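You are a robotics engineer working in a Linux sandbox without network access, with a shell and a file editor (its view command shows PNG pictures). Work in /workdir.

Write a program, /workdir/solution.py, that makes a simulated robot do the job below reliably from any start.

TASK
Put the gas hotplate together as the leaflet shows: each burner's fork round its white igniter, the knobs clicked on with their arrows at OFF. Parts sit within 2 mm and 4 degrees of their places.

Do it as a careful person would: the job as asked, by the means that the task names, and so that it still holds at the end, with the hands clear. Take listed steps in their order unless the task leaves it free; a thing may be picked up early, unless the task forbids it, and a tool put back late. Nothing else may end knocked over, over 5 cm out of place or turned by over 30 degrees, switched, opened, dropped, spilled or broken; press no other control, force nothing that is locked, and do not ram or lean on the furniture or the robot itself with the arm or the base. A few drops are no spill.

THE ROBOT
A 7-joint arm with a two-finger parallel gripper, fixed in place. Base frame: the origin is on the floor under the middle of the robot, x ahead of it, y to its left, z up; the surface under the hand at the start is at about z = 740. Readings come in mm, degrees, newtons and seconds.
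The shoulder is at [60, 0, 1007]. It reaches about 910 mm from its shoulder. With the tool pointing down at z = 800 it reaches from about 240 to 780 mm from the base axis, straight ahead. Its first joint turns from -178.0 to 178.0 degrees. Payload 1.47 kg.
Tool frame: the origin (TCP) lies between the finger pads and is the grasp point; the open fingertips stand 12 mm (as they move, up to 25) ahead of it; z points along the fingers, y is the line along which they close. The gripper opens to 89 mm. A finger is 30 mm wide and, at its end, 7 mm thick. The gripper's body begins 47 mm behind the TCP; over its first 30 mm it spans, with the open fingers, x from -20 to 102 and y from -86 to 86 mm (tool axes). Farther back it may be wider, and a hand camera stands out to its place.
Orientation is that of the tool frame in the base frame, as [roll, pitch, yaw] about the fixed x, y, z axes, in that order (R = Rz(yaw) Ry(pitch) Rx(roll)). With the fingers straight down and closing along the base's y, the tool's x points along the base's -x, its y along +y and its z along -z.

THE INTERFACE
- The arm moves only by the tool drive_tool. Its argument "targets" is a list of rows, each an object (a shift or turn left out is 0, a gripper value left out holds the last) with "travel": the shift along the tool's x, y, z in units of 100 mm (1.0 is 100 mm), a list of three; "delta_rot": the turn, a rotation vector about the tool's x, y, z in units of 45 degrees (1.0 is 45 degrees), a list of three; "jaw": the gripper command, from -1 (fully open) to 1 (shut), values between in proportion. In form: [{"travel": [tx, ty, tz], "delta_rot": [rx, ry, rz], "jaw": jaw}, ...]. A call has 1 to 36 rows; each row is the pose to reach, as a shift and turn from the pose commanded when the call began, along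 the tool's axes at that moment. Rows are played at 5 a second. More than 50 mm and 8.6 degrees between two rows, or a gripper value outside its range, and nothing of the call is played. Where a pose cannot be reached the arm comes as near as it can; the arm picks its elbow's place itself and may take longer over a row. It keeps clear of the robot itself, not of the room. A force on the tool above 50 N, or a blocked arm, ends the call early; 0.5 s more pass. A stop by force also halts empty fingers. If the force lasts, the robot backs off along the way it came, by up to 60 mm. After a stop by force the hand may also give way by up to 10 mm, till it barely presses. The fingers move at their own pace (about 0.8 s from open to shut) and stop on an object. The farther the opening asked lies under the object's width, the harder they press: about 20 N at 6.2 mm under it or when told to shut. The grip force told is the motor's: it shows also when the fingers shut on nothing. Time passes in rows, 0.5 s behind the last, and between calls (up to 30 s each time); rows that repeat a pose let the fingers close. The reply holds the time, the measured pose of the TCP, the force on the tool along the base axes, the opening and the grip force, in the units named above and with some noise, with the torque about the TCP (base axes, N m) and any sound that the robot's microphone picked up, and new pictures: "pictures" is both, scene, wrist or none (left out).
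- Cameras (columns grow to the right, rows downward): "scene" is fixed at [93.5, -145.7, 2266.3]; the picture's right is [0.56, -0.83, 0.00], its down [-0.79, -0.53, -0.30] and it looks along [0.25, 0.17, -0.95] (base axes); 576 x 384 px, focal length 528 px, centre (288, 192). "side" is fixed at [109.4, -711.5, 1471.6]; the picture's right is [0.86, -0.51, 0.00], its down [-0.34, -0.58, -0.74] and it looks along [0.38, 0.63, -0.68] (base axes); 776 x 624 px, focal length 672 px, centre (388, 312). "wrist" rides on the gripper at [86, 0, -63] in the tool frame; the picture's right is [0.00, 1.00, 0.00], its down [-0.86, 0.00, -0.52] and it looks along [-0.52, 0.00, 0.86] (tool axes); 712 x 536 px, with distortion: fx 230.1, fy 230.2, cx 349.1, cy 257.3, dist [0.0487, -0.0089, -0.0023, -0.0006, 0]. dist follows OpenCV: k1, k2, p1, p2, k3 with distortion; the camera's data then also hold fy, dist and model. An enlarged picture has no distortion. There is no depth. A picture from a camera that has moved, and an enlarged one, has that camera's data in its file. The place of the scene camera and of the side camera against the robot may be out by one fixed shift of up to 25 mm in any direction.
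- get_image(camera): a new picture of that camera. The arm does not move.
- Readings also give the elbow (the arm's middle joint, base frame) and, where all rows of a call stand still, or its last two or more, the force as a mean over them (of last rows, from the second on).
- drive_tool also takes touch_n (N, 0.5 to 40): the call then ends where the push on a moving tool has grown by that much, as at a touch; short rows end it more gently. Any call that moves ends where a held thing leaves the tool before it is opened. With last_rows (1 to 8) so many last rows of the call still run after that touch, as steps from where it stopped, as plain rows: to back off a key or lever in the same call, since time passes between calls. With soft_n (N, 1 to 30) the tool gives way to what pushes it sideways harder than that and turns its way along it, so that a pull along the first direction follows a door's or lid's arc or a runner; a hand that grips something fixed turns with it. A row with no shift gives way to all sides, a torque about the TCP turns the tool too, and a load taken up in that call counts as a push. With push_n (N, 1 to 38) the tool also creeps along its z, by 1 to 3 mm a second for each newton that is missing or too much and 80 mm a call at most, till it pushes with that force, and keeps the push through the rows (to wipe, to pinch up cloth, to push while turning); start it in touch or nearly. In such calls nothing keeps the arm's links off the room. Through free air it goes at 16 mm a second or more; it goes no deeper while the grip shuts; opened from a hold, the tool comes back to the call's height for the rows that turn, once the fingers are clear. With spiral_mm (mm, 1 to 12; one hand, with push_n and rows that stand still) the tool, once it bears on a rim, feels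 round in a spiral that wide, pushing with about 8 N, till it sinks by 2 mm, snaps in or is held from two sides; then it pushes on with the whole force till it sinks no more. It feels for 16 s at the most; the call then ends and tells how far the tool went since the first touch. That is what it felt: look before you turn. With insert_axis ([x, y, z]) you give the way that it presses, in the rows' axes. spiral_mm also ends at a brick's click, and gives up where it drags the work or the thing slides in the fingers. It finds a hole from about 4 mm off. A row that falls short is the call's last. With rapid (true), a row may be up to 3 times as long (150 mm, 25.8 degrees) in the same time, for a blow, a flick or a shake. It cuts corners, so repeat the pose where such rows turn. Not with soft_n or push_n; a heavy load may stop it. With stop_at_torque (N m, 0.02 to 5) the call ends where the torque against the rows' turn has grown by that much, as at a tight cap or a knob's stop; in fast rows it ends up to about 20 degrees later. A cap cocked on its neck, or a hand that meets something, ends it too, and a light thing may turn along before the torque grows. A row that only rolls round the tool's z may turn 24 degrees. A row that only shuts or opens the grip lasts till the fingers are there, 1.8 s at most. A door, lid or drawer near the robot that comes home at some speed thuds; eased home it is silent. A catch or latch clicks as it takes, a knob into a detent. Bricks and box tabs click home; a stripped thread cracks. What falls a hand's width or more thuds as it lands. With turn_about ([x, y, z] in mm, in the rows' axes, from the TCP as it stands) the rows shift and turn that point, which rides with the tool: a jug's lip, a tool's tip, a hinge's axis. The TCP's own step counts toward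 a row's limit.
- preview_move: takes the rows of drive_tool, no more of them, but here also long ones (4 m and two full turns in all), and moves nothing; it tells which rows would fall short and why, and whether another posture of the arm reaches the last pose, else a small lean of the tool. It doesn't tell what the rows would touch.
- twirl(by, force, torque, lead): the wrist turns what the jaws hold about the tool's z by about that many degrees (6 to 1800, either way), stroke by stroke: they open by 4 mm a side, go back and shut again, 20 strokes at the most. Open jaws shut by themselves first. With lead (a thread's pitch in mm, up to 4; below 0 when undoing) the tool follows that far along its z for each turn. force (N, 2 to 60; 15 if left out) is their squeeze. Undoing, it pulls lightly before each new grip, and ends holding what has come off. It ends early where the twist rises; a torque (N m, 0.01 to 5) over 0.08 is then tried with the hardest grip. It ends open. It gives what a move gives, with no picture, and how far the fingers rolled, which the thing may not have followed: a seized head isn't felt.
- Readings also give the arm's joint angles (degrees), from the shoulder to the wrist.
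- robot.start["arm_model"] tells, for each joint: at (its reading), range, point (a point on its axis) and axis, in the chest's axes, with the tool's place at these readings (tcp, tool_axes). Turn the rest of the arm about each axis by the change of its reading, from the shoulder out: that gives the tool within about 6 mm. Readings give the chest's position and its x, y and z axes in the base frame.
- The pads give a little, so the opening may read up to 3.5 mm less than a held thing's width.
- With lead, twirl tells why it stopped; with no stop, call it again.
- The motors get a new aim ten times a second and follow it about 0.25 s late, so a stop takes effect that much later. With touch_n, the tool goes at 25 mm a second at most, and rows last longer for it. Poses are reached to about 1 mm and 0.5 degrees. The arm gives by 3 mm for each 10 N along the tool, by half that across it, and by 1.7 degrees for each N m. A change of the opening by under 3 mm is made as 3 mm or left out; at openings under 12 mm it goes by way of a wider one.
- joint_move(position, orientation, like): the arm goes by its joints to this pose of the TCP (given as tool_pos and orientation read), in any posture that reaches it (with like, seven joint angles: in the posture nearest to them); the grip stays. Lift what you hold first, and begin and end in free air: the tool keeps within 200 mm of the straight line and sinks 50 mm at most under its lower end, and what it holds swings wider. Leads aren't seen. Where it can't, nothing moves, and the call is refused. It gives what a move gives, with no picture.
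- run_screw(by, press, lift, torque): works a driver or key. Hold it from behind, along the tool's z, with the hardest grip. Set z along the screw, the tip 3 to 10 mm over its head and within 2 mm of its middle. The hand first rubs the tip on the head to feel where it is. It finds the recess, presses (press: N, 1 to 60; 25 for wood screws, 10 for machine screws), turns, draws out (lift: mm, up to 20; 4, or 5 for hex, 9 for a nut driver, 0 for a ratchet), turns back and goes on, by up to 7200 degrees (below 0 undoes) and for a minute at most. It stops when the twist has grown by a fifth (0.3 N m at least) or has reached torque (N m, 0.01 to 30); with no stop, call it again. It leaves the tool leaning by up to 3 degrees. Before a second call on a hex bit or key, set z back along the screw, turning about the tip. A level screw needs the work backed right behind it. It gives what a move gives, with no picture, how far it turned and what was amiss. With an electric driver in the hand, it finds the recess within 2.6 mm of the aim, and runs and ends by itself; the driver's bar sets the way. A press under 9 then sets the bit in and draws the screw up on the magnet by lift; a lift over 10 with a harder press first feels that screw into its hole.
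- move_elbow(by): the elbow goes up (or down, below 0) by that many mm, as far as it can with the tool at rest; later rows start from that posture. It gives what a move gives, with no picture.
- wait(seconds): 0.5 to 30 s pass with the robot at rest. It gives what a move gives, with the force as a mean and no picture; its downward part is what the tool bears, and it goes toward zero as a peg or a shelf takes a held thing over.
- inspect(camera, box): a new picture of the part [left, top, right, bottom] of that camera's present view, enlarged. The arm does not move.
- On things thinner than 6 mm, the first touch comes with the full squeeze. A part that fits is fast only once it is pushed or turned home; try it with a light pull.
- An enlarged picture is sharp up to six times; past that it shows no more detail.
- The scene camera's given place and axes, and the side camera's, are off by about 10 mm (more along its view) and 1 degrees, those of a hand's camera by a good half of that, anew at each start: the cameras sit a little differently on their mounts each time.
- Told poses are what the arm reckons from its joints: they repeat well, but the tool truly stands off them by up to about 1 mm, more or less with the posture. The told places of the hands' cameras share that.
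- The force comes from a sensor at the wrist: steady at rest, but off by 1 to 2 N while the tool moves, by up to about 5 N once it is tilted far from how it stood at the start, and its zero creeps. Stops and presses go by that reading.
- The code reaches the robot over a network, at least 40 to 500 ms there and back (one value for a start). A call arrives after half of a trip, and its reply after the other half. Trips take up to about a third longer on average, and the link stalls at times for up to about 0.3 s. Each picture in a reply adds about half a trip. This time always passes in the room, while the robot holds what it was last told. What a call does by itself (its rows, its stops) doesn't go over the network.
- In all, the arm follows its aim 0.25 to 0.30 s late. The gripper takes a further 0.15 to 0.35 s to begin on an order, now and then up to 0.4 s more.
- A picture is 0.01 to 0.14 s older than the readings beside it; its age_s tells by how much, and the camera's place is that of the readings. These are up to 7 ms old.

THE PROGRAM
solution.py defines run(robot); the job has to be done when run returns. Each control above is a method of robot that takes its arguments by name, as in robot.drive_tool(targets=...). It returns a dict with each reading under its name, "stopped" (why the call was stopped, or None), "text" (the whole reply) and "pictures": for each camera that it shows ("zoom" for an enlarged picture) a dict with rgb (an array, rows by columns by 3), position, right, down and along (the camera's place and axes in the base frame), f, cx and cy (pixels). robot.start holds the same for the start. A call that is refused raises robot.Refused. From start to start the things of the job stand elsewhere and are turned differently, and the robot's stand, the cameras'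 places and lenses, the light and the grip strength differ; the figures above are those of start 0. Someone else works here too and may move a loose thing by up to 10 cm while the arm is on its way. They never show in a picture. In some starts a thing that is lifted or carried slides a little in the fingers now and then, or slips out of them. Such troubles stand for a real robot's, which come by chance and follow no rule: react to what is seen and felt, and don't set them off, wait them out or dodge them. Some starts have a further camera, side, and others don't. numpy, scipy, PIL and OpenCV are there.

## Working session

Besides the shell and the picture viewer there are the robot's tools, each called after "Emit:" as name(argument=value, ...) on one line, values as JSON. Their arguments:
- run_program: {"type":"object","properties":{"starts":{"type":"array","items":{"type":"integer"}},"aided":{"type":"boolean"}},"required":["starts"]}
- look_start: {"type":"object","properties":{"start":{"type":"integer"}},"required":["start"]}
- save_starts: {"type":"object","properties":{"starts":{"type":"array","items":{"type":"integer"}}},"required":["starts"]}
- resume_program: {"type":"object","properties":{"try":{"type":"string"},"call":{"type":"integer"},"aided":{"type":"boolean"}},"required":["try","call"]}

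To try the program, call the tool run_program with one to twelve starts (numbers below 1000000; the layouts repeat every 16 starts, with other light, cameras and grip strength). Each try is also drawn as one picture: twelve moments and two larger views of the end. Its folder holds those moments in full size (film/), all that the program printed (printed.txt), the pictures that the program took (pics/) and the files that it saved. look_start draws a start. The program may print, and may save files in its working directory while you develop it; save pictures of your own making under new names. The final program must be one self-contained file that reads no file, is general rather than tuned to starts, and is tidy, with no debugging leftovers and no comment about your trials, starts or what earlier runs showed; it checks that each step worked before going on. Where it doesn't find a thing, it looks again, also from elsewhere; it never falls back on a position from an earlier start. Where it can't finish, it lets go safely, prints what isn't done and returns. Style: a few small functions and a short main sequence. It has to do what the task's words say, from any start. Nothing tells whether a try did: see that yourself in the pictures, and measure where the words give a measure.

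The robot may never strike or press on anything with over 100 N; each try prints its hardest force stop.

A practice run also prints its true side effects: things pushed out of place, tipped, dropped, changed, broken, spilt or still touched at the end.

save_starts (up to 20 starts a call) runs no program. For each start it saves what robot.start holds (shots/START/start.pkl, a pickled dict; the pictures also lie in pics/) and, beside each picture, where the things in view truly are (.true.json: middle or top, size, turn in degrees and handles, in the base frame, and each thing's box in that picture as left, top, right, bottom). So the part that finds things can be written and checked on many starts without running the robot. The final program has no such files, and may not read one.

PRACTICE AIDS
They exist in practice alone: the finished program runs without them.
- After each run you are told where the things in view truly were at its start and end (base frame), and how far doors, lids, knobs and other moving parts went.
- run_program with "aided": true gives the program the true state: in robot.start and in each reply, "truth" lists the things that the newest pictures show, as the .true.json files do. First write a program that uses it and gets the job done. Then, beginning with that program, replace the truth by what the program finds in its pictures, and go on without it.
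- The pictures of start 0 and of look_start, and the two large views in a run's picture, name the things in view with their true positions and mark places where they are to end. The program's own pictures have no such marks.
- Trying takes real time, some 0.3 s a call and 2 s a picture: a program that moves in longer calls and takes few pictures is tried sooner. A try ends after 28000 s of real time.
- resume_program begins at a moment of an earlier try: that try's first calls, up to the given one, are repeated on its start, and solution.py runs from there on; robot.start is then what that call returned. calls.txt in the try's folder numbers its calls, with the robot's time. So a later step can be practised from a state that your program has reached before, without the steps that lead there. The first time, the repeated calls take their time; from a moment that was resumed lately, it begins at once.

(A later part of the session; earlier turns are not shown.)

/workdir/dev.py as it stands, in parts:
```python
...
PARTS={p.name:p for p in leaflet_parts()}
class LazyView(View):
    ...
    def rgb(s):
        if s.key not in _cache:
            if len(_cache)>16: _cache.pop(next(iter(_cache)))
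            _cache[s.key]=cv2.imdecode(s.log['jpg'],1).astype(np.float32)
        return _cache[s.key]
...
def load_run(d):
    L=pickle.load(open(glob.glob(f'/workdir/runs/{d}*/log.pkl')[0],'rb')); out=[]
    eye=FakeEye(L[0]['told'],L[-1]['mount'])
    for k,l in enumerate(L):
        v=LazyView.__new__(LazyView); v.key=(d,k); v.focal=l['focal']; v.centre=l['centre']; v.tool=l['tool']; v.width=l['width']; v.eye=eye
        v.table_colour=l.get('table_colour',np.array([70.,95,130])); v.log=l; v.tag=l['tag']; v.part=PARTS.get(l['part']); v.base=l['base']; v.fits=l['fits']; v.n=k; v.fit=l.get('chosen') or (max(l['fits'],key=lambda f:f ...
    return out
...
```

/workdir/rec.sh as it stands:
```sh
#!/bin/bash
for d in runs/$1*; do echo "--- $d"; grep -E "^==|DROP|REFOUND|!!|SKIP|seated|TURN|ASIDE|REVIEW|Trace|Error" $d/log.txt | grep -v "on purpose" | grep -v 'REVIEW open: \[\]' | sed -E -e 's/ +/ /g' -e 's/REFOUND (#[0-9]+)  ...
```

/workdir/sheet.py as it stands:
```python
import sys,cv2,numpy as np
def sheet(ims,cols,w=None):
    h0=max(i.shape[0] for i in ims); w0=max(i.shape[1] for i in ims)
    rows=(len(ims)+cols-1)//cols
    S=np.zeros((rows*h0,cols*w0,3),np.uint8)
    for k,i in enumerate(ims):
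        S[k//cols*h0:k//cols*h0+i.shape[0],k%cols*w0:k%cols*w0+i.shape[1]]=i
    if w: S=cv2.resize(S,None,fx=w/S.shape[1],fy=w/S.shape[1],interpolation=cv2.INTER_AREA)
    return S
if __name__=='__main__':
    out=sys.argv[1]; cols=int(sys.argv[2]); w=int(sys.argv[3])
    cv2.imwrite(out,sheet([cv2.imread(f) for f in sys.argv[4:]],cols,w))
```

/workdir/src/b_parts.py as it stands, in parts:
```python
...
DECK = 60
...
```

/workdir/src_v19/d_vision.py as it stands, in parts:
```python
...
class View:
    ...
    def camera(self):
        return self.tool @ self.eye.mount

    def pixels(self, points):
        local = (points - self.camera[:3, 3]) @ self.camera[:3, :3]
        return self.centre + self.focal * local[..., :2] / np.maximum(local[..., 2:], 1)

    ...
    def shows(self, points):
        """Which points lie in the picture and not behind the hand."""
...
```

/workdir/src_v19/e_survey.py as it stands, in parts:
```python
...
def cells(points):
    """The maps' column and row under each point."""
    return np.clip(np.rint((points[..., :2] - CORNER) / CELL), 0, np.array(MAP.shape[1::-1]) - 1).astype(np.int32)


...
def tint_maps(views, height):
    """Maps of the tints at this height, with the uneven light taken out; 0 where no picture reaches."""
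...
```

Emit:
run_program(starts=[200,201,202,203,204,205,206,207,208,209,210,211], aided=true)

```text
start 200: the program ran to its end; ended at 1763 s after 930 calls; force stops 0; side effects: none; picture: runs/021_start200/film.png
truly, at the start (base frame, mm): hotplate base middle [421.0, 23.0, 789.0], turned -92.0 degrees; large drip ring middle [400.0, 424.0, 747.0], turned 22.0 degrees; large burner body middle [735.0, 213.0, 756.0], turned -81.0 degrees; large flame ring middle [678.0, 77.0, 748.0], turned -96.0 degrees; black ring cap middle [748.0, -57.0, 747.0], turned -95.0 degrees; inner flame crown middle [375.0, 588.0, 750.0], turned 161.0 degrees; inner burner disc middle [298.0, 590.0, 747.0], turned 171.0 degrees; large grate middle [657.0, 398.0, 774.0], turned 96.0 degrees; small drip ring middle [375.0, -317.0, 747.0], turned -1.0 degrees; small burner body middle [677.0, -210.0, 755.0], turned -113.0 degrees; small flame ring middle [829.0, -216.0, 748.0], turned 140.0 degrees; small burner disc middle [725.0, -314.0, 747.0], turned -113.0 degrees; small grate middle [582.0, -483.0, 774.0], turned -90.0 degrees; red gas knob middle [349.0, -471.0, 754.0], turned 179.0 degrees; red gas knob middle [460.0, -527.0, 754.0], turned -159.0 degrees; red gas knob middle [499.0, -352.0, 754.0], turned 18.0 degrees
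truly, at the end (base frame, mm): hotplate base middle [421.0, 23.0, 789.0], turned -92.0 degrees; large drip ring middle [452.0, 131.0, 807.0], turned -9.0 degrees; large burner body middle [446.0, 132.0, 822.0], turned -93.0 degrees; large flame ring middle [452.0, 131.0, 834.0], turned -78.0 degrees; black ring cap middle [462.0, -409.0, 747.0], turned -175.0 degrees; inner flame crown middle [452.0, 131.0, 836.0], turned 114.0 degrees; inner burner disc middle [452.0, 130.0, 847.0], turned 117.0 degrees; large grate middle [478.0, 460.0, 774.0], turned -179.0 degrees; small drip ring middle [446.0, -103.0, 807.0], turned 26.0 degrees; small burner body middle [439.0, -103.0, 821.0], turned -93.0 degrees; small flame ring middle [445.0, -104.0, 834.0], turned 108.0 degrees; small burner disc middle [445.0, -103.0, 843.0], turned -84.0 degrees; small grate middle [446.0, -103.0, 834.0], turned -92.0 degrees; red gas knob middle [294.0, -98.0, 817.0], turned -92.0 degrees; red gas knob middle [303.0, 186.0, 817.0], turned -92.0 degrees; red gas knob middle [300.0, 86.0, 817.0], turned -92.0 degrees
Trying again: the fingers met something on their way to the inner burner disc
Trying again: the fingers met something on their way to the large flame ring
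Trying again: the fingers met something on their way to the large flame ring
Trying again: the fingers met something on their way to the large flame ring
Trying again: the fingers met something on their way to the large flame ring
Trying again: the fingers met something on their way to the large flame ring
Trying again: the fingers met something on their way to the large flame ring
Trying again: the fingers met something on their way to the large flame ring
Trying again: the fingers met something on their way to the large flame ring
Trying again: the fingers met something on their way to the large flame ring
Trying again: the fingers met something on their way to the large flame ring
Trying again: the fingers met something on their way to the large flame ring
Trying again: the fingers met something on their way to the large flame ring
Stopped: the large flame ring could not be put on. Not in place: inner flame crown, large flame ring, inner burner disc, black ring cap, large grate

start 201: the program ran to its end; ended at 587 s after 268 calls; force stops 0; side effects: none; picture: runs/021_start201/film.png
truly, at the start (base frame, mm): hotplate base middle [445.0, 70.0, 789.0], turned -90.0 degrees; large drip ring middle [352.0, 416.0, 747.0], turned -82.0 degrees; large burner body middle [720.0, 271.0, 756.0], turned -15.0 degrees; large flame ring middle [690.0, 126.0, 748.0], turned -82.0 degrees; black ring cap middle [709.0, -16.0, 747.0], turned -151.0 degrees; inner flame crown middle [440.0, 592.0, 750.0], turned -121.0 degrees; inner burner disc middle [340.0, 660.0, 747.0], turned -62.0 degrees; large grate middle [734.0, 475.0, 774.0], turned -98.0 degrees; small drip ring middle [342.0, -268.0, 747.0], turned -82.0 degrees; small burner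 body middle [746.0, -226.0, 755.0], turned 145.0 degrees; small flame ring middle [853.0, -227.0, 748.0], turned -143.0 degrees; small burner disc middle [691.0, -417.0, 747.0], turned -90.0 degrees; small grate middle [542.0, -275.0, 774.0], turned -87.0 degrees; red gas knob middle [385.0, -390.0, 754.0], turned -90.0 degrees; red gas knob middle [323.0, -495.0, 754.0], turned 162.0 degrees; red gas knob middle [420.0, -513.0, 754.0], turned 130.0 degrees
truly, at the end (base frame, mm): hotplate base middle [445.0, 70.0, 789.0], turned -90.0 degrees; large drip ring middle [472.0, 180.0, 807.0], turned -111.0 degrees; large burner body middle [467.0, 181.0, 822.0], turned -90.0 degrees; large flame ring middle [473.0, 180.0, 834.0], turned -71.0 degrees; black ring cap middle [472.0, 181.0, 843.0], turned -122.0 degrees; inner flame crown middle [473.0, 180.0, 836.0], turned -162.0 degrees; inner burner disc middle [474.0, 179.0, 847.0], turned -112.0 degrees; large grate middle [473.0, 181.0, 834.0], turned -180.0 degrees; small drip ring middle [473.0, -55.0, 807.0], turned -50.0 degrees; small burner body middle [467.0, -55.0, 821.0], turned -93.0 degrees; small flame ring middle [474.0, -55.0, 834.0], turned 167.0 degrees; small burner disc middle [474.0, -55.0, 843.0], turned -50.0 degrees; small grate middle [473.0, -55.0, 834.0], turned -90.0 degrees; red gas knob middle [322.0, -55.0, 817.0], turned -90.0 degrees; red gas knob middle [322.0, 130.0, 817.0], turned -89.0 degrees; red gas knob middle [322.0, 230.0, 817.0], turned -90.0 degrees
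The hotplate is put together.

start 202: the program ran to its end; ended at 620 s after 292 calls; force stops 0; side effects: none; picture: runs/021_start202/film.png
truly, at the start (base frame, mm): hotplate base middle [445.0, 70.0, 789.0], turned -90.0 degrees; large drip ring middle [362.0, 451.0, 747.0], turned 104.0 degrees; large burner body middle [721.0, 265.0, 756.0], turned -51.0 degrees; large flame ring middle [711.0, 101.0, 748.0], turned -86.0 degrees; black ring cap middle [698.0, -44.0, 747.0], turned -80.0 degrees; inner flame crown middle [415.0, 654.0, 750.0], turned -40.0 degrees; inner burner disc middle [523.0, 340.0, 747.0], turned 57.0 degrees; large grate middle [698.0, 489.0, 774.0], turned 18.0 degrees; small drip ring middle [352.0, -270.0, 747.0], turned -89.0 degrees; small burner body middle [684.0, -166.0, 755.0], turned -34.0 degrees; small flame ring middle [755.0, -267.0, 748.0], turned 80.0 degrees; small burner disc middle [796.0, -414.0, 747.0], turned -62.0 degrees; small grate middle [561.0, -343.0, 774.0], turned 126.0 degrees; red gas knob middle [311.0, -458.0, 754.0], turned -2.0 degrees; red gas knob middle [286.0, -402.0, 754.0], turned 132.0 degrees; red gas knob middle [405.0, -509.0, 754.0], turned -133.0 degrees
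truly, at the end (base frame, mm): hotplate base middle [445.0, 70.0, 789.0], turned -90.0 degrees; large drip ring middle [473.0, 181.0, 807.0], turned 64.0 degrees; large burner body middle [467.0, 180.0, 822.0], turned -89.0 degrees; large flame ring middle [473.0, 181.0, 834.0], turned -65.0 degrees; black ring cap middle [474.0, 181.0, 843.0], turned -51.0 degrees; inner flame crown middle [473.0, 180.0, 836.0], turned -102.0 degrees; inner burner disc middle [474.0, 179.0, 847.0], turned -12.0 degrees; large grate middle [473.0, 181.0, 834.0], turned 0.0 degrees; small drip ring middle [472.0, -55.0, 807.0], turned -60.0 degrees; small burner body middle [467.0, -55.0, 821.0], turned -90.0 degrees; small flame ring middle [473.0, -55.0, 834.0], turned 70.0 degrees; small burner disc middle [473.0, -55.0, 843.0], turned -71.0 degrees; small grate middle [473.0, -55.0, 834.0], turned -180.0 degrees; red gas knob middle [322.0, -55.0, 817.0], turned -90.0 degrees; red gas knob middle [322.0, 130.0, 817.0], turned -90.0 degrees; red gas knob middle [322.0, 230.0, 817.0], turned -90.0 degrees
The hotplate is put together.

start 203: the program ran to its end; ended at 768 s after 359 calls; force stops 0; side effects: none; picture: runs/021_start203/film.png
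truly, at the start (base frame, mm): hotplate base middle [446.0, -30.0, 789.0], turned -90.0 degrees; large drip ring middle [310.0, 346.0, 747.0], turned -86.0 degrees; large burner body middle [719.0, 179.0, 756.0], turned -78.0 degrees; large flame ring middle [699.0, 33.0, 748.0], turned -84.0 degrees; black ring cap middle [693.0, -134.0, 747.0], turned -111.0 degrees; inner flame crown middle [300.0, 489.0, 750.0], turned -115.0 degrees; inner burner disc middle [523.0, 254.0, 747.0], turned 71.0 degrees; large grate middle [587.0, 426.0, 774.0], turned 10.0 degrees; small drip ring middle [357.0, -378.0, 747.0], turned -72.0 degrees; small burner body middle [696.0, -260.0, 755.0], turned -95.0 degrees; small flame ring middle [799.0, -424.0, 748.0], turned 83.0 degrees; small burner disc middle [710.0, -396.0, 747.0], turned 162.0 degrees; small grate middle [547.0, -373.0, 774.0], turned 90.0 degrees; red gas knob middle [374.0, -516.0, 754.0], turned 95.0 degrees; red gas knob middle [526.0, -497.0, 754.0], turned 22.0 degrees; red gas knob middle [437.0, -567.0, 754.0], turned -127.0 degrees
truly, at the end (base frame, mm): hotplate base middle [446.0, -30.0, 789.0], turned -90.0 degrees; large drip ring middle [473.0, 81.0, 807.0], turned -126.0 degrees; large burner body middle [467.0, 80.0, 822.0], turned -89.0 degrees; large flame ring middle [473.0, 80.0, 834.0], turned -68.0 degrees; black ring cap middle [473.0, 81.0, 843.0], turned -83.0 degrees; inner flame crown middle [473.0, 80.0, 836.0], turned -170.0 degrees; inner burner disc middle [473.0, 79.0, 847.0], turned 14.0 degrees; large grate middle [474.0, 80.0, 834.0], turned 0.0 degrees; small drip ring middle [472.0, -154.0, 807.0], turned -42.0 degrees; small burner body middle [467.0, -155.0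, 821.0], turned -90.0 degrees; small flame ring middle [474.0, -155.0, 834.0], turned 84.0 degrees; small burner disc middle [473.0, -155.0, 843.0], turned 152.0 degrees; small grate middle [473.0, -155.0, 834.0], turned 90.0 degrees; red gas knob middle [322.0, 30.0, 817.0], turned -90.0 degrees; red gas knob middle [322.0, -155.0, 817.0], turned -90.0 degrees; red gas knob middle [322.0, 130.0, 817.0], turned -90.0 degrees
Trying again: the fingers met something on their way to the large flame ring
The hotplate is put together.

start 204: the program ran to its end; ended at 568 s after 269 calls; force stops 0; side effects: none; picture: runs/021_start204/film.png
truly, at the start (base frame, mm): hotplate base middle [428.0, 57.0, 789.0], turned -87.0 degrees; large drip ring middle [391.0, 428.0, 747.0], turned -70.0 degrees; large burner body middle [693.0, 252.0, 756.0], turned -90.0 degrees; large flame ring middle [692.0, 108.0, 748.0], turned -172.0 degrees; black ring cap middle [673.0, -19.0, 747.0], turned -91.0 degrees; inner flame crown middle [407.0, 588.0, 750.0], turned -172.0 degrees; inner burner disc middle [338.0, 591.0, 747.0], turned -149.0 degrees; large grate middle [680.0, 478.0, 774.0], turned 21.0 degrees; small drip ring middle [392.0, -266.0, 747.0], turned 1.0 degrees; small burner body middle [723.0, -134.0, 755.0], turned 76.0 degrees; small flame ring middle [618.0, -480.0, 748.0], turned 97.0 degrees; small burner disc middle [822.0, -283.0, 747.0], turned 119.0 degrees; small grate middle [625.0, -292.0, 774.0], turned -96.0 degrees; red gas knob middle [276.0, -507.0, 754.0], turned -20.0 degrees; red gas knob middle [354.0, -427.0, 754.0], turned -75.0 degrees; red gas knob middle [431.0, -443.0, 754.0], turned 28.0 degrees
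truly, at the end (base frame, mm): hotplate base middle [428.0, 57.0, 789.0], turned -87.0 degrees; large drip ring middle [448.0, 168.0, 807.0], turned -97.0 degrees; large burner body middle [443.0, 168.0, 822.0], turned -87.0 degrees; large flame ring middle [449.0, 169.0, 834.0], turned -148.0 degrees; black ring cap middle [449.0, 169.0, 843.0], turned -57.0 degrees; inner flame crown middle [449.0, 168.0, 836.0], turned 150.0 degrees; inner burner disc middle [450.0, 168.0, 847.0], turned 176.0 degrees; large grate middle [449.0, 169.0, 834.0], turned 3.0 degrees; small drip ring middle [462.0, -66.0, 807.0], turned 33.0 degrees; small burner body middle [457.0, -66.0, 821.0], turned -87.0 degrees; small flame ring middle [463.0, -66.0, 834.0], turned 148.0 degrees; small burner disc middle [463.0, -67.0, 843.0], turned 73.0 degrees; small grate middle [463.0, -66.0, 834.0], turned -86.0 degrees; red gas knob middle [312.0, -75.0, 817.0], turned -86.0 degrees; red gas knob middle [301.0, 110.0, 817.0], turned -87.0 degrees; red gas knob middle [295.0, 209.0, 817.0], turned -87.0 degrees
The hotplate is put together.

start 205: the program ran to its end; ended at 620 s after 282 calls; force stops 0; side effects: none; picture: runs/021_start205/film.png
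truly, at the start (base frame, mm): hotplate base middle [473.0, 37.0, 789.0], turned -90.0 degrees; large drip ring middle [454.0, 384.0, 747.0], turned -98.0 degrees; large burner body middle [742.0, 205.0, 756.0], turned -53.0 degrees; large flame ring middle [738.0, 67.0, 748.0], turned -91.0 degrees; black ring cap middle [785.0, -59.0, 747.0], turned 75.0 degrees; inner flame crown middle [313.0, 327.0, 750.0], turned 144.0 degrees; inner burner disc middle [485.0, 543.0, 747.0], turned 45.0 degrees; large grate middle [706.0, 505.0, 774.0], turned -74.0 degrees; small drip ring middle [394.0, -338.0, 747.0], turned -91.0 degrees; small burner body middle [748.0, -177.0, 755.0], turned 83.0 degrees; small flame ring middle [767.0, -264.0, 748.0], turned 2.0 degrees; small burner disc middle [807.0, -403.0, 747.0], turned -60.0 degrees; small grate middle [595.0, -370.0, 774.0], turned -106.0 degrees; red gas knob middle [305.0, -516.0, 754.0], turned 64.0 degrees; red gas knob middle [416.0, -478.0, 754.0], turned 83.0 degrees; red gas knob middle [430.0, -565.0, 754.0], turned -167.0 degrees
truly, at the end (base frame, mm): hotplate base middle [473.0, 37.0, 789.0], turned -90.0 degrees; large drip ring middle [501.0, 146.0, 807.0], turned -117.0 degrees; large burner body middle [495.0, 147.0, 822.0], turned -91.0 degrees; large flame ring middle [501.0, 147.0, 834.0], turned -91.0 degrees; black ring cap middle [501.0, 147.0, 843.0], turned 173.0 degrees; inner flame crown middle [501.0, 147.0, 836.0], turned 104.0 degrees; inner burner disc middle [501.0, 148.0, 847.0], turned 13.0 degrees; large grate middle [502.0, 146.0, 834.0], turned -90.0 degrees; small drip ring middle [500.0, -88.0, 807.0], turned -63.0 degrees; small burner body middle [494.0, -88.0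, 821.0], turned -90.0 degrees; small flame ring middle [500.0, -88.0, 834.0], turned 32.0 degrees; small burner disc middle [500.0, -88.0, 843.0], turned -9.0 degrees; small grate middle [501.0, -88.0, 834.0], turned -90.0 degrees; red gas knob middle [349.0, -88.0, 817.0], turned -90.0 degrees; red gas knob middle [349.0, 97.0, 817.0], turned -90.0 degrees; red gas knob middle [350.0, 197.0, 817.0], turned -90.0 degrees
The hotplate is put together.

start 206: the program ran to its end; ended at 778 s after 377 calls; force stops 0; side effects: none; picture: runs/021_start206/film.png
truly, at the start (base frame, mm): hotplate base middle [433.0, 69.0, 789.0], turned -89.0 degrees; large drip ring middle [400.0, 447.0, 747.0], turned -99.0 degrees; large burner body middle [743.0, 239.0, 756.0], turned 92.0 degrees; large flame ring middle [675.0, 114.0, 748.0], turned -97.0 degrees; black ring cap middle [731.0, -9.0, 747.0], turned -88.0 degrees; inner flame crown middle [418.0, 669.0, 750.0], turned 144.0 degrees; inner burner disc middle [381.0, 599.0, 747.0], turned 136.0 degrees; large grate middle [666.0, 524.0, 774.0], turned -167.0 degrees; small drip ring middle [482.0, -473.0, 747.0], turned -179.0 degrees; small burner body middle [709.0, -233.0, 755.0], turned 100.0 degrees; small flame ring middle [718.0, -134.0, 748.0], turned -48.0 degrees; small burner disc middle [641.0, -463.0, 747.0], turned 89.0 degrees; small grate middle [560.0, -301.0, 774.0], turned -92.0 degrees; red gas knob middle [289.0, -485.0, 754.0], turned 12.0 degrees; red gas knob middle [370.0, -297.0, 754.0], turned 77.0 degrees; red gas knob middle [437.0, -323.0, 754.0], turned -113.0 degrees
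truly, at the end (base frame, mm): hotplate base middle [433.0, 69.0, 789.0], turned -89.0 degrees; large drip ring middle [459.0, 180.0, 807.0], turned -129.0 degrees; large burner body middle [453.0, 179.0, 822.0], turned -89.0 degrees; large flame ring middle [459.0, 179.0, 834.0], turned -91.0 degrees; black ring cap middle [459.0, 180.0, 843.0], turned -55.0 degrees; inner flame crown middle [459.0, 180.0, 836.0], turned 92.0 degrees; inner burner disc middle [459.0, 180.0, 847.0], turned 99.0 degrees; large grate middle [459.0, 180.0, 834.0], turned -179.0 degrees; small drip ring middle [463.0, -55.0, 807.0], turned -148.0 degrees; small burner body middle [457.0, -55.0, 821.0], turned -90.0 degrees; small flame ring middle [464.0, -55.0, 834.0], turned -47.0 degrees; small burner disc middle [463.0, -55.0, 843.0], turned 140.0 degrees; small grate middle [464.0, -55.0, 834.0], turned -89.0 degrees; red gas knob middle [312.0, -58.0, 817.0], turned -89.0 degrees; red gas knob middle [309.0, 127.0, 817.0], turned -89.0 degrees; red gas knob middle [307.0, 227.0, 817.0], turned -89.0 degrees
Trying again: the arm did not get to its goal: stopped in row 5: the held thing left the tool; the commanded pose is now the measured one
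The hotplate is put together.

start 207: the program ran to its end; ended at 1039 s after 418 calls; force stops 0; side effects: none; picture: runs/021_start207/film.png
truly, at the start (base frame, mm): hotplate base middle [433.0, 81.0, 789.0], turned -90.0 degrees; large drip ring middle [357.0, 452.0, 747.0], turned -83.0 degrees; large burner body middle [710.0, 271.0, 756.0], turned -79.0 degrees; large flame ring middle [672.0, 119.0, 748.0], turned -92.0 degrees; black ring cap middle [748.0, -15.0, 747.0], turned 158.0 degrees; inner flame crown middle [303.0, 616.0, 750.0], turned -149.0 degrees; inner burner disc middle [443.0, 611.0, 747.0], turned -108.0 degrees; large grate middle [599.0, 454.0, 774.0], turned -90.0 degrees; small drip ring middle [350.0, -244.0, 747.0], turned -11.0 degrees; small burner body middle [709.0, -193.0, 755.0], turned -7.0 degrees; small flame ring middle [753.0, -386.0, 748.0], turned -107.0 degrees; small burner disc middle [813.0, -264.0, 747.0], turned -155.0 degrees; small grate middle [542.0, -278.0, 774.0], turned -97.0 degrees; red gas knob middle [335.0, -385.0, 754.0], turned 2.0 degrees; red gas knob middle [418.0, -452.0, 754.0], turned 24.0 degrees; red gas knob middle [478.0, -426.0, 754.0], turned 156.0 degrees
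truly, at the end (base frame, mm): hotplate base middle [433.0, 81.0, 789.0], turned -90.0 degrees; large drip ring middle [460.0, 192.0, 807.0], turned -123.0 degrees; large burner body middle [454.0, 192.0, 822.0], turned -89.0 degrees; large flame ring middle [461.0, 192.0, 834.0], turned -81.0 degrees; black ring cap middle [460.0, 192.0, 843.0], turned 167.0 degrees; inner flame crown middle [461.0, 191.0, 836.0], turned -174.0 degrees; inner burner disc middle [461.0, 191.0, 847.0], turned -138.0 degrees; large grate middle [461.0, 192.0, 834.0], turned -90.0 degrees; small drip ring middle [460.0, -43.0, 807.0], turned 19.0 degrees; small burner body middle [455.0, -43.0, 821.0], turned -90.0 degrees; small flame ring middle [461.0, -43.0, 834.0], turned -57.0 degrees; small burner disc middle [461.0, -44.0, 843.0], turned -175.0 degrees; small grate middle [461.0, -43.0, 834.0], turned -90.0 degrees; red gas knob middle [309.0, -44.0, 817.0], turned -90.0 degrees; red gas knob middle [309.0, 141.0, 817.0], turned -90.0 degrees; red gas knob middle [309.0, 241.0, 817.0], turned -90.0 degrees
Trying again: the fingers did not close on the inner flame crown
The hotplate is put together.

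start 208: the program ran to its end; ended at 716 s after 339 calls; force stops 0; side effects: none; picture: runs/021_start208/film.png
truly, at the start (base frame, mm): hotplate base middle [426.0, 122.0, 789.0], turned 88.0 degrees; large drip ring middle [411.0, 508.0, 747.0], turned 97.0 degrees; large burner body middle [750.0, 301.0, 756.0], turned 108.0 degrees; large flame ring middle [680.0, 170.0, 748.0], turned -90.0 degrees; black ring cap middle [742.0, 43.0, 747.0], turned -101.0 degrees; inner flame crown middle [274.0, 681.0, 750.0], turned -152.0 degrees; inner burner disc middle [365.0, 654.0, 747.0], turned 168.0 degrees; large grate middle [638.0, 587.0, 774.0], turned -175.0 degrees; small drip ring middle [372.0, -211.0, 747.0], turned -86.0 degrees; small burner body middle [797.0, -256.0, 755.0], turned 107.0 degrees; small flame ring middle [655.0, -87.0, 748.0], turned 162.0 degrees; small burner disc middle [637.0, -418.0, 747.0], turned 25.0 degrees; small grate middle [598.0, -252.0, 774.0], turned -91.0 degrees; red gas knob middle [332.0, -419.0, 754.0], turned 69.0 degrees; red gas knob middle [371.0, -328.0, 754.0], turned -137.0 degrees; red gas knob middle [463.0, -330.0, 754.0], turned 150.0 degrees
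truly, at the end (base frame, mm): hotplate base middle [426.0, 122.0, 789.0], turned 88.0 degrees; large drip ring middle [394.0, 14.0, 807.0], turned 38.0 degrees; large burner body middle [400.0, 12.0, 822.0], turned 89.0 degrees; large flame ring middle [394.0, 12.0, 834.0], turned -102.0 degrees; black ring cap middle [395.0, 13.0, 843.0], turned -112.0 degrees; inner flame crown middle [394.0, 12.0, 836.0], turned 132.0 degrees; inner burner disc middle [395.0, 12.0, 847.0], turned 105.0 degrees; large grate middle [395.0, 14.0, 834.0], turned 178.0 degrees; small drip ring middle [403.0, 248.0, 807.0], turned -17.0 degrees; small burner body middle [408.0, 248.0, 821.0], turned 87.0 degrees; small flame ring middle [403.0, 248.0, 834.0], turned -150.0 degrees; small burner disc middle [403.0, 248.0, 843.0], turned 102.0 degrees; small grate middle [403.0, 248.0, 834.0], turned -92.0 degrees; red gas knob middle [547.0, 58.0, 817.0], turned 88.0 degrees; red gas knob middle [553.0, 243.0, 817.0], turned 88.0 degrees; red gas knob middle [544.0, -42.0, 817.0], turned 88.0 degrees
Trying again: the arm did not get to its goal: stopped in row 5: the held thing left the tool; the commanded pose is now the measured one
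The hotplate is put together.

start 209: the program ran to its end; ended at 860 s after 352 calls; force stops 0; side effects: none; picture: runs/021_start209/film.png
truly, at the start (base frame, mm): hotplate base middle [428.0, 54.0, 789.0], turned -89.0 degrees; large drip ring middle [409.0, 417.0, 747.0], turned -94.0 degrees; large burner body middle [698.0, 254.0, 756.0], turned -77.0 degrees; large flame ring middle [723.0, 119.0, 748.0], turned -89.0 degrees; black ring cap middle [734.0, -20.0, 747.0], turned -3.0 degrees; inner flame crown middle [432.0, 553.0, 750.0], turned -74.0 degrees; inner burner disc middle [317.0, 598.0, 747.0], turned 27.0 degrees; large grate middle [701.0, 552.0, 774.0], turned -155.0 degrees; small drip ring middle [337.0, -276.0, 747.0], turned -91.0 degrees; small burner body middle [712.0, -134.0, 755.0], turned -66.0 degrees; small flame ring middle [715.0, -294.0, 748.0], turned -69.0 degrees; small burner disc middle [789.0, -393.0, 747.0], turned -169.0 degrees; small grate middle [539.0, -300.0, 774.0], turned -104.0 degrees; red gas knob middle [338.0, -448.0, 754.0], turned 173.0 degrees; red gas knob middle [476.0, -533.0, 754.0], turned 39.0 degrees; red gas knob middle [399.0, -471.0, 754.0], turned 15.0 degrees
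truly, at the end (base frame, mm): hotplate base middle [428.0, 54.0, 789.0], turned -89.0 degrees; large drip ring middle [455.0, 164.0, 807.0], turned -122.0 degrees; large burner body middle [449.0, 164.0, 822.0], turned -90.0 degrees; large flame ring middle [455.0, 164.0, 834.0], turned -79.0 degrees; black ring cap middle [455.0, 164.0, 843.0], turned 28.0 degrees; inner flame crown middle [455.0, 164.0, 836.0], turned -117.0 degrees; inner burner disc middle [454.0, 165.0, 847.0], turned -25.0 degrees; large grate middle [455.0, 165.0, 834.0], turned -179.0 degrees; small drip ring middle [457.0, -71.0, 807.0], turned -62.0 degrees; small burner body middle [451.0, -71.0, 821.0], turned -90.0 degrees; small flame ring middle [457.0, -71.0, 834.0], turned -58.0 degrees; small burner disc middle [457.0, -71.0, 843.0], turned -178.0 degrees; small grate middle [458.0, -71.0, 834.0], turned -89.0 degrees; red gas knob middle [303.0, 212.0, 817.0], turned -89.0 degrees; red gas knob middle [306.0, -73.0, 817.0], turned -90.0 degrees; red gas knob middle [304.0, 112.0, 817.0], turned -89.0 degrees
Trying again: the red gas knob is not where it should be
The hotplate is put together.

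start 210: the program ran to its end; ended at 1020 s after 476 calls; force stops 0; side effects: none; picture: runs/021_start210/film.png
truly, at the start (base frame, mm): hotplate base middle [419.0, 110.0, 789.0], turned -89.0 degrees; large drip ring middle [457.0, 499.0, 747.0], turned -109.0 degrees; large burner body middle [706.0, 320.0, 756.0], turned -87.0 degrees; large flame ring middle [676.0, 198.0, 748.0], turned -98.0 degrees; black ring cap middle [686.0, -33.0, 747.0], turned -158.0 degrees; inner flame crown middle [408.0, 671.0, 750.0], turned -67.0 degrees; inner burner disc middle [301.0, 614.0, 747.0], turned -25.0 degrees; large grate middle [737.0, 534.0, 774.0], turned -121.0 degrees; small drip ring middle [348.0, -218.0, 747.0], turned -81.0 degrees; small burner body middle [723.0, -167.0, 755.0], turned -175.0 degrees; small flame ring middle [727.0, -333.0, 748.0], turned 114.0 degrees; small burner disc middle [515.0, -421.0, 747.0], turned 78.0 degrees; small grate middle [570.0, -232.0, 774.0], turned -87.0 degrees; red gas knob middle [311.0, -341.0, 754.0], turned -103.0 degrees; red gas knob middle [418.0, -437.0, 754.0], turned 29.0 degrees; red gas knob middle [429.0, -347.0, 754.0], turned 104.0 degrees
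truly, at the end (base frame, mm): hotplate base middle [419.0, 110.0, 789.0], turned -89.0 degrees; large drip ring middle [443.0, 221.0, 807.0], turned -126.0 degrees; large burner body middle [438.0, 220.0, 822.0], turned -89.0 degrees; large flame ring middle [444.0, 220.0, 834.0], turned -85.0 degrees; black ring cap middle [444.0, 221.0, 843.0], turned -126.0 degrees; inner flame crown middle [444.0, 221.0, 836.0], turned -115.0 degrees; inner burner disc middle [443.0, 221.0, 847.0], turned -63.0 degrees; large grate middle [443.0, 221.0, 834.0], turned -179.0 degrees; small drip ring middle [450.0, -14.0, 807.0], turned -36.0 degrees; small burner body middle [444.0, -14.0, 821.0], turned -87.0 degrees; small flame ring middle [451.0, -14.0, 834.0], turned 166.0 degrees; small burner disc middle [451.0, -14.0, 843.0], turned 119.0 degrees; small grate middle [450.0, -14.0, 834.0], turned -89.0 degrees; red gas knob middle [292.0, 267.0, 817.0], turned -88.0 degrees; red gas knob middle [298.0, -18.0, 817.0], turned -88.0 degrees; red gas knob middle [294.0, 167.0, 817.0], turned -88.0 degrees
Trying again: the arm did not get to its goal: stopped in row 5: the held thing left the tool; the commanded pose is now the measured one
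Trying again: the fingers did not close on the large burner body
Trying again: the arm did not get to its goal: stopped in row 4: the held thing left the tool; the commanded pose is now the measured one
Trying again: the arm did not get to its goal: stopped in row 11: the held thing left the tool; the commanded pose is now the measured one
The hotplate is put together.

start 211: the program ran to its end; ended at 699 s after 322 calls; force stops 0; side effects: none; picture: runs/021_start211/film.png
truly, at the start (base frame, mm): hotplate base middle [436.0, 80.0, 789.0], turned -91.0 degrees; large drip ring middle [375.0, 462.0, 747.0], turned -120.0 degrees; large burner body middle [699.0, 301.0, 756.0], turned -67.0 degrees; large flame ring middle [687.0, 102.0, 748.0], turned -89.0 degrees; black ring cap middle [695.0, -30.0, 747.0], turned -85.0 degrees; inner flame crown middle [431.0, 628.0, 750.0], turned 170.0 degrees; inner burner disc middle [304.0, 662.0, 747.0], turned 22.0 degrees; large grate middle [648.0, 533.0, 774.0], turned -65.0 degrees; small drip ring middle [445.0, -269.0, 747.0], turned -91.0 degrees; small burner body middle [652.0, -290.0, 755.0], turned -97.0 degrees; small flame ring middle [751.0, -386.0, 748.0], turned 16.0 degrees; small burner disc middle [807.0, -119.0, 747.0], turned 161.0 degrees; small grate middle [589.0, -460.0, 774.0], turned -98.0 degrees; red gas knob middle [348.0, -395.0, 754.0], turned 71.0 degrees; red gas knob middle [356.0, -485.0, 754.0], turned 45.0 degrees; red gas knob middle [439.0, -383.0, 754.0], turned -42.0 degrees
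truly, at the end (base frame, mm): hotplate base middle [436.0, 80.0, 789.0], turned -91.0 degrees; large drip ring middle [465.0, 189.0, 807.0], turned -140.0 degrees; large burner body middle [459.0, 190.0, 822.0], turned -92.0 degrees; large flame ring middle [464.0, 190.0, 834.0], turned -70.0 degrees; black ring cap middle [464.0, 190.0, 843.0], turned -56.0 degrees; inner flame crown middle [466.0, 189.0, 836.0], turned 139.0 degrees; inner burner disc middle [466.0, 189.0, 847.0], turned -20.0 degrees; large grate middle [465.0, 190.0, 834.0], turned -91.0 degrees; small drip ring middle [460.0, -46.0, 807.0], turned -56.0 degrees; small burner body middle [455.0, -45.0, 821.0], turned -90.0 degrees; small flame ring middle [461.0, -45.0, 834.0], turned 65.0 degrees; small burner disc middle [462.0, -45.0, 843.0], turned 149.0 degrees; small grate middle [462.0, -45.0, 834.0], turned -91.0 degrees; red gas knob middle [313.0, 142.0, 817.0], turned -91.0 degrees; red gas knob middle [310.0, -43.0, 817.0], turned -91.0 degrees; red gas knob middle [315.0, 242.0, 817.0], turned -91.0 degrees
Trying again: the fingers met something on their way to the small drip ring
The hotplate is put together.
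```

```bash
cd /workdir && ./rec.sh 021 700
```

```text
--- runs/021_start200

 red gas knob OK R[inner burner disc]
 inner burner disc!! pick_up the fingers met something on their way to disc F#121(559,-643,750) [ 106.1 -766. -96.9] tilt 96/0 R[inner flame crown, inner burner disc]
 large grate A tool 0 roll 46 part lean 0 drop 0
 black ring cap A tool 0 roll -31 part lean 0 drop -0
 large flame ring!! pick_up the fingers met something on their way to ring F#154(452,131,825) [0.5 0.3 0.1] tilt 0/0 R[inner flame crown, large flame ring, inner burner disc, black ring cap, large grate]!! pick_up the fingers met something on their way to ring F#181(452,131,821) [ 0.5 0.5 -4.1] tilt 0/0 R[inner flame crown, large flame ring, inner burner disc, black ring cap, large grate]!! pick_up the fingers met something on their way to ring F#208(452,131,825) [ 0.5 0.4 -0.4] tilt 0/0 R[inner flame crown, large flame ring, inner burner disc, black ring cap, large grate]!! pick_up the fingers met something on their way to ring F#235(452,131,825) [ 0.4 0.3 -0.3] tilt 1/0 R[inner flame crown
--- runs/021_start201

--- runs/021_start202

 small flame ring OK OK
--- runs/021_start203

 inner flame crown F#47(299,488,740) [-0.2 -0.5 0.7] tilt 0/0 R[inner flame crown] OK
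 large flame ring!! pick_up the fingers met something on their way to ring F#74(706,-21,740) [-0.7 -0.3 0.7] tilt 0/0 R[large flame ring] OK
--- runs/021_start204

--- runs/021_start205

 inner burner disc OK OK
--- runs/021_start206

 small burner body!! travel @ 5 slip F#43(717,-257,750) [ 0.1 -0.5 0.6] tilt 48/47 R[small burner body] OK
 red gas knob F#113(289,-486,740) [ 0.3 -1. 0.2] tilt 0/0 R[red gas knob] OK
--- runs/021_start207

 inner flame crown F#53(858,93,848) [ 565.5 -524.5 98.4] tilt 88/0 R[inner flame crown] T 38 roll -17!! pick_up the fingers did not close on crown F#97(302,616,740) [-0.3 0.1 1. ] tilt 0/0 R[inner flame crown] OK
--- runs/021_start208

 small burner body!! travel @ 5 slip F#43(785,-243,751) [-0.5 0.1 1. ] tilt 50/49 R[small burner body] OK
 small burner disc OK R[inner burner disc]
--- runs/021_start209

 small burner disc OK R[inner burner disc]
 red gas knob!! best_fit is not where it should be F#91(434,-390,739) [-0.3 -0.5 -0.6] tilt 0/0 R[red gas knob] OK
--- runs/021_start210

 small drip ring!! lift_clear @ 5 slip F#34(341,-219,740) [-0.4 0.1 0. ] tilt 0/0 R[small drip ring] OK
 large burner body!! pick_up the fingers did not close on body F#60(647,373,740) [-0.2 -0.4 -0.4] tilt 0/0 R[large burner body] OK
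 large flame ring!! travel @ 4 slip F#92(675,196,740) [-0.1 -1.2 0.5] tilt 0/0 R[large flame ring] OK
 small burner disc OK R[inner burner disc]
 red gas knob!! travel @ 11 slip F#165(383,-303,740) [-0.6 -0.4 -0.4] tilt 0/0 R[red gas knob] OK
--- runs/021_start211

 small drip ring!! pick_up the fingers met something on their way to ring F#37(363,-292,740) [0.8 0.9 0.3] tilt 0/0 R[small drip ring] OK
```

```bash
cd /workdir && for s in 200 208 209 210 205 202; do echo "-- $s"; grep -E "^== inner burner disc|^== black|fit review inner|REVIEW|seated" runs/021_start$s/log.txt | awk '/== inner burner disc/{f=1} f' | grep -E -A1 "^== inner burner disc|fit review inner" | grep -v "^--\|REVIEW open: \[\]" | sed -e 's/  */ /g' | cut -c1-150 | head -12; done; grep -E "cand|REFOUND" runs/021_start200/log.txt | head -8 | cut -c1-120; grep -E "^found|cand|REFOUND" runs/021_start20[367]/log.txt | sed -e 's/  */ /g' | cut -c14-210
```

```text
-- 200
== inner burner disc
 seated True [ 0.4 0.7 -1. -0.2 0. -0. ]
 fit review inner burner disc #46 q0.92 s2 d[ 1.1 -1.5 0.1 0.2 0.2 0. ] ERR [-0.4 0. -0.1] tilt 0/0 [452.6 130. 839.9]
 fit review inner burner disc #76 q0.93 s2 d[ 0.2 -0.2 -0.1 -0.1 0. -0. ] ERR [-0.4 -0.2 -0.1] tilt 0/0 [452.6 129.8 839.9]
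 REVIEW open: ['inner burner disc']
== inner burner disc
 fit review inner flame crown #126 q0.54 s6 d[ 0.4 -1.6 7.9 -2.1 1.2 -0. ] ERR [ 0.4 -1.1 7.7] tilt 2/0 [452.1 129.8 833.3]
 REVIEW open: ['inner flame crown', 'inner burner disc']
-- 208
== inner burner disc
 seated True [ 0.3 0.7 -1. -0.1 0. -0. ]
 fit review inner burner disc #69 q0.94 s2 d[ 1.5 -2. -0. 0.2 0.3 0. ] ERR [-0.6 -0.1 -0.1] tilt 0/0 [394.3 10.9 839.9]
 REVIEW open: ['inner burner disc']
== inner burner disc
 seated True [ 0.4 -0.1 -0.8 0. 0.2 0. ]
 fit review inner burner disc #76 q0.93 s2 d[ 0.1 -0.2 -0.2 -0.1 0. -0. ] ERR [-0.3 0.4 0.1] tilt 0/0 [394.6 12.4 840.1]
 fit review inner burner disc #108 q0.95 s2 d[-0. 0.1 -0.3 -0.1 -0.1 0. ] ERR [-0.3 0.4 -0.3] tilt 0/0 [394.7 12.5 839.7]
-- 209
== inner burner disc
 seated True [-0.1 0.5 -0.8 -0.1 -0. 0. ]
 fit review inner burner disc #46 q0.92 s2 d[ 2.2 -1.9 0.3 0.1 0.4 -0. ] ERR [-0.3 -0.6 -0.1] tilt 0/0 [454.6 161.4 839.9]
 REVIEW open: ['inner burner disc']
== inner burner disc
 seated True [-0.3 0.2 -0.5 -0.1 -0.1 0. ]
 fit review inner burner disc #53 q0.92 s2 d[-0. -0.1 -0. -0.1 0. 0. ] ERR [ 0.1 -0.8 -0.3] tilt 0/0 [454.1 164.1 839.7]
 fit review inner burner disc #94 q0.95 s2 d[-0.2 -0.2 -0.1 0. 0. -0. ] ERR [-0.1 -0.8 -0.4] tilt 0/0 [453.9 164.2 839.6]
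 REVIEW open: ['red gas knob']
 fit review inner burner disc #115 q0.95 s2 d[ 0.1 0. -0. -0.1 -0. -0. ] ERR [-0. -0.8 -0.4] tilt 0/0 [453.9 164.2 839.6]
-- 210
== inner burner disc
 seated True [ 0.3 0.3 -1. -0.1 -0.1 0. ]
 fit review inner burner disc #114 q0.97 s2 d[ 1.9 -1. -0.1 -0.1 0.2 0. ] ERR [-0.3 -0.7 -0.6] tilt 0/0 [444.6 218.3 839.4]
 REVIEW open: ['inner burner disc']
== inner burner disc
 seated True [ 0.1 -0.6 -0.6 -0.2 0.1 -0. ]
 fit review inner burner disc #121 q0.96 s2 d[ 0.3 0.1 -0.5 -0.1 -0.2 0. ] ERR [ 0.4 -1.3 -0.5] tilt 0/0 [443.4 219.7 839.5]
 fit review inner burner disc #169 q0.93 s2 d[-0.1 0.1 -0. -0.2 -0. -0. ] ERR [ 0.4 -1.1 -0.6] tilt 1/0 [443.4 219.8 839.4]
 REVIEW open: ['red gas knob']
 fit review inner burner disc #182 q0.93 s2 d[ 0. -0.2 -0.1 0. -0. -0. ] ERR [ 0.3 -1.3 -0.6] tilt 0/0 [443.3 219.6 839.4]
-- 205
== inner burner disc
 seated True [ 1. 1. -1.1 -0.3 0.1 -0. ]
 fit review inner burner disc #50 q0.95 s2 d[-1.2 1.4 -0. -0.4 -0.1 -0. ] ERR [ 0.3 -0.4 -0.1] tilt 0/0 [501.3 147.6 839.9]
 fit review inner burner disc #80 q0.95 s2 d[ 0.1 0.2 -0. -0. 0.1 0. ] ERR [ 0.4 -0.3 -0.1] tilt 0/0 [501.4 147.7 839.9]
-- 202
== inner burner disc
 seated True [ 0. 0.5 -0.9 -0.2 -0. 0. ]
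 fit review inner burner disc #50 q0.93 s2 d[ 1.9 -0.4 -0. 0. 0.2 0. ] ERR [-0.5 -0.2 -0.7] tilt 0/0 [473.5 178.8 839.3]
 fit review inner burner disc #82 q0.94 s2 d[-0.2 -0.1 -0. -0.1 -0.1 0. ] ERR [-0.7 -0. -0.7] tilt 0/0 [473.3 179. 839.3]
  cand #101 [362.2  96.5 820.8] r 0.27 ERR [-97.4 -33.3 -23.8] tilt 70/0
  cand #104 [365.4 -38.7 840.6] r 0.23 ERR [ -81.4 -168.9   -9.4] tilt 116/0
  cand #107 [218.5  82.1 753.5] r 0.21 ERR [-227.5  -47.9  -94.4] tilt 97/0
  cand #115 [ 671.6 -639.4  758.5] r 0.17 ERR [ 218.6 -762.7  -90.2] tilt 104/0
  cand #118 [ 559.1 -643.   750.8] r 0.37 ERR [ 106.1 -766.   -96.9] tilt 96/0
  cand #121 [ 575.3 -643.3  755. ] r 0.27 ERR [ 122.3 -766.3  -92.3] tilt 93/0
  REFOUND #121 [ 559.1 -643.   750.8] ERR [ 106.1 -766.   -96.9] tilt 96/0
  cand #154 [452.5 131.3 825.6] r 0.62 ERR [0.5 0.3 0.1] tilt 0/0
t203/log.txt:found [[310, 346], [358, -378], [722, 180], [700, -260], None, [696, 34], [796, -422], [522, 254], [690, -132], [708, -392], [586, 426], [546, -372], [436, -562], [374, -512], [524, -4
t203/log.txt: cand #47 [299.7 488.3 739.9] r 0.64 ERR [-0.2 -0.5 0.4] tilt 1/0
t203/log.txt: REFOUND #47 [299.8 488.5 740.2] ERR [-0.2 -0.5 0.7] tilt 0/0
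t203/log.txt: cand #74 [706.3 -21.4 740. ] r 0.50 ERR [-0.7 -0.3 0.5] tilt 0/0
t203/log.txt: REFOUND #74 [706.3 -21.3 740.2] ERR [-0.7 -0.3 0.7] tilt 0/0
t206/log.txt:found [[402, 448], [484, -474], [738, 238], [704, -234], [418, 668], [674, 114], [718, -134], [382, 596], [730, -8], [642, -460], [668, 526], [562, -300], [438, -322], [372, -296], Non
t206/log.txt: cand #43 [ 717.7 -257.7 751.1] r 0.69 ERR [ 0.1 -0.5 1. ] tilt 48/47 yaw -21.9
t206/log.txt: REFOUND #43 [ 717.7 -257.7 750.6] ERR [ 0.1 -0.5 0.6] tilt 48/47 yaw -21.9
t206/log.txt: cand #113 [ 289.3 -485.9 740.8] r 0.99 ERR [ 0.3 -1. 0.4] tilt 0/0 yaw 0.9
t206/log.txt: REFOUND #113 [ 289.3 -486. 740.6] ERR [ 0.3 -1. 0.2] tilt 0/0 yaw 0.9
t207/log.txt:found [[358, 454], [350, -244], [714, 272], [708, -186], None, [670, 120], [750, -384], [442, 608], [744, -14], [810, -262], [600, 454], [542, -278], [478, -422], [418, -450], [336, -3
t207/log.txt: cand #47 [858.2 93.7 848.1] r 0.29 ERR [ 565.5 -524.5 98.4] tilt 88/0
t207/log.txt: cand #50 [850.2 110.8 819. ] r 0.25 ERR [ 557. -507.9 71.8] tilt 74/0
t207/log.txt: cand #53 [845.8 -69.2 814.2] r 0.25 ERR [ 552.5 -686.5 68. ] tilt 69/0
t207/log.txt: REFOUND #53 [858.2 93.7 848.1] ERR [ 565.5 -524.5 98.4] tilt 88/0
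t207/log.txt: cand #77 [874.5 -46.6 824.6] r 0.27 ERR [ 561.4 -661.7 71.9] tilt 105/0
t207/log.txt: cand #80 [647.8 115.2 753.4] r 0.24 ERR [ 335.5 -502.8 7.7] tilt 66/0
t207/log.txt: cand #83 [651.7 106.2 753.7] r 0.23 ERR [ 340.6 -514.8 8.2] tilt 65/0
t207/log.txt: cand #91 [869.8 -65.1 827.2] r 0.34 ERR [ 557.2 -680.3 72.9] tilt 114/0
t207/log.txt: cand #94 [857.4 89. 847. ] r 0.26 ERR [ 564.6 -529.1 97.3] tilt 88/0
t207/log.txt: cand #97 [302.8 616.1 740. ] r 0.65 ERR [-0.3 0.1 0.5] tilt 1/0
t207/log.txt: REFOUND #97 [302.7 616.1 740.5] ERR [-0.3 0.1 1. ] tilt 0/0
```

```bash
cd /workdir && export OMP_NUM_THREADS=1 OPENBLAS_NUM_THREADS=1; cat t31.py; cat > t36.py <<'E'
from dev import *
ims=[]
for run,name,at in(('021_start203','inner flame crown',(300,489)),('021_start207','inner flame crown',(303,616)),('021_start206','red gas knob',(289,-485)),('017_start108','red gas knob',(276,-507))):
    V=load_run(run); p=PARTS[name]; views=V[:5]; floor=V[-1].base[2,3]-DECK
    looks=tint_maps(views,floor+p.face); c,r=cells(np.array(at,float))
    for v in sorted(views,key=lambda v:norm(v.camera[:2,3]-at))[:2]:
        u=v.pixels(np.array([*at,floor+10.])).round().astype(int); im=cv2.copyMakeBorder(v.rgb[...,::-1].astype(np.uint8),400,400,400,400,0)[u[1]+360:u[1]+440,u[0]+360:u[0]+440]
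        ims.append(cv2.resize(im,(240,240),interpolation=cv2.INTER_CUBIC))
    for k in(p.colour,'table'): ims.append(cv2.resize(np.uint8(255*np.dstack([looks[k][r-25:r+25,c-25:c+25]]*3)),(240,240),interpolation=0))
    print(run,[ (v.camera[:3,3].round().tolist(),bool(v.shows(np.array([[*at,floor+10.]]))[0])) for v in views if norm(v.camera[:2,3]-at)<450],views[0].rgb.shape)
cv2.imwrite('v/a.png',sheet(ims,8,1920))
E
python t36.py
```

```text
# regression of the first survey
from dev import *
from multiprocessing import Pool
cv2.setNumThreads(1)
def one(d):
    V=load_run(d[5:]); j=fake_job(V[-1]); j.parts=leaflet_parts(); sc=[]
    m=S.match
    def spy(*a):
        r=m(*a); sc.append(r[0]); return r
    S.match=spy; find_parts(j,V[:5]); S.match=m
    T=[t for v in V[:5] for t in v.log['truth'] or []]
    if not T: return d+' no truth'
    e=[min(norm(p.pose[:2,3]-t['centre'][:2]) for t in T if t['name']==p.name) if p.pose is not None else 999 for p in j.parts]
    return '%s worst %.0f %s least score %.2f'%(d,max(e),j.parts[np.argmax(e)].name,min(sc))
if __name__=='__main__':
    with Pool(2) as p: print('\n'.join(p.map(one,sorted(sum([glob.glob(f'runs/{r}_*') for r in sys.argv[1:]],[])))))
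021_start203 [([356.0, 347.0, 1165.0], True), ([475.0, 189.0, 1165.0], True)] (539, 712, 3)
021_start207 [([361.0, 350.0, 1167.0], True)] (539, 712, 3)
021_start206 [([468.0, -183.0, 1166.0], True), ([353.0, -338.0, 1166.0], True)] (539, 712, 3)
017_start108 [([469.0, -190.0, 1163.0], True), ([351.0, -345.0, 1162.0], True)] (539, 712, 3)
```

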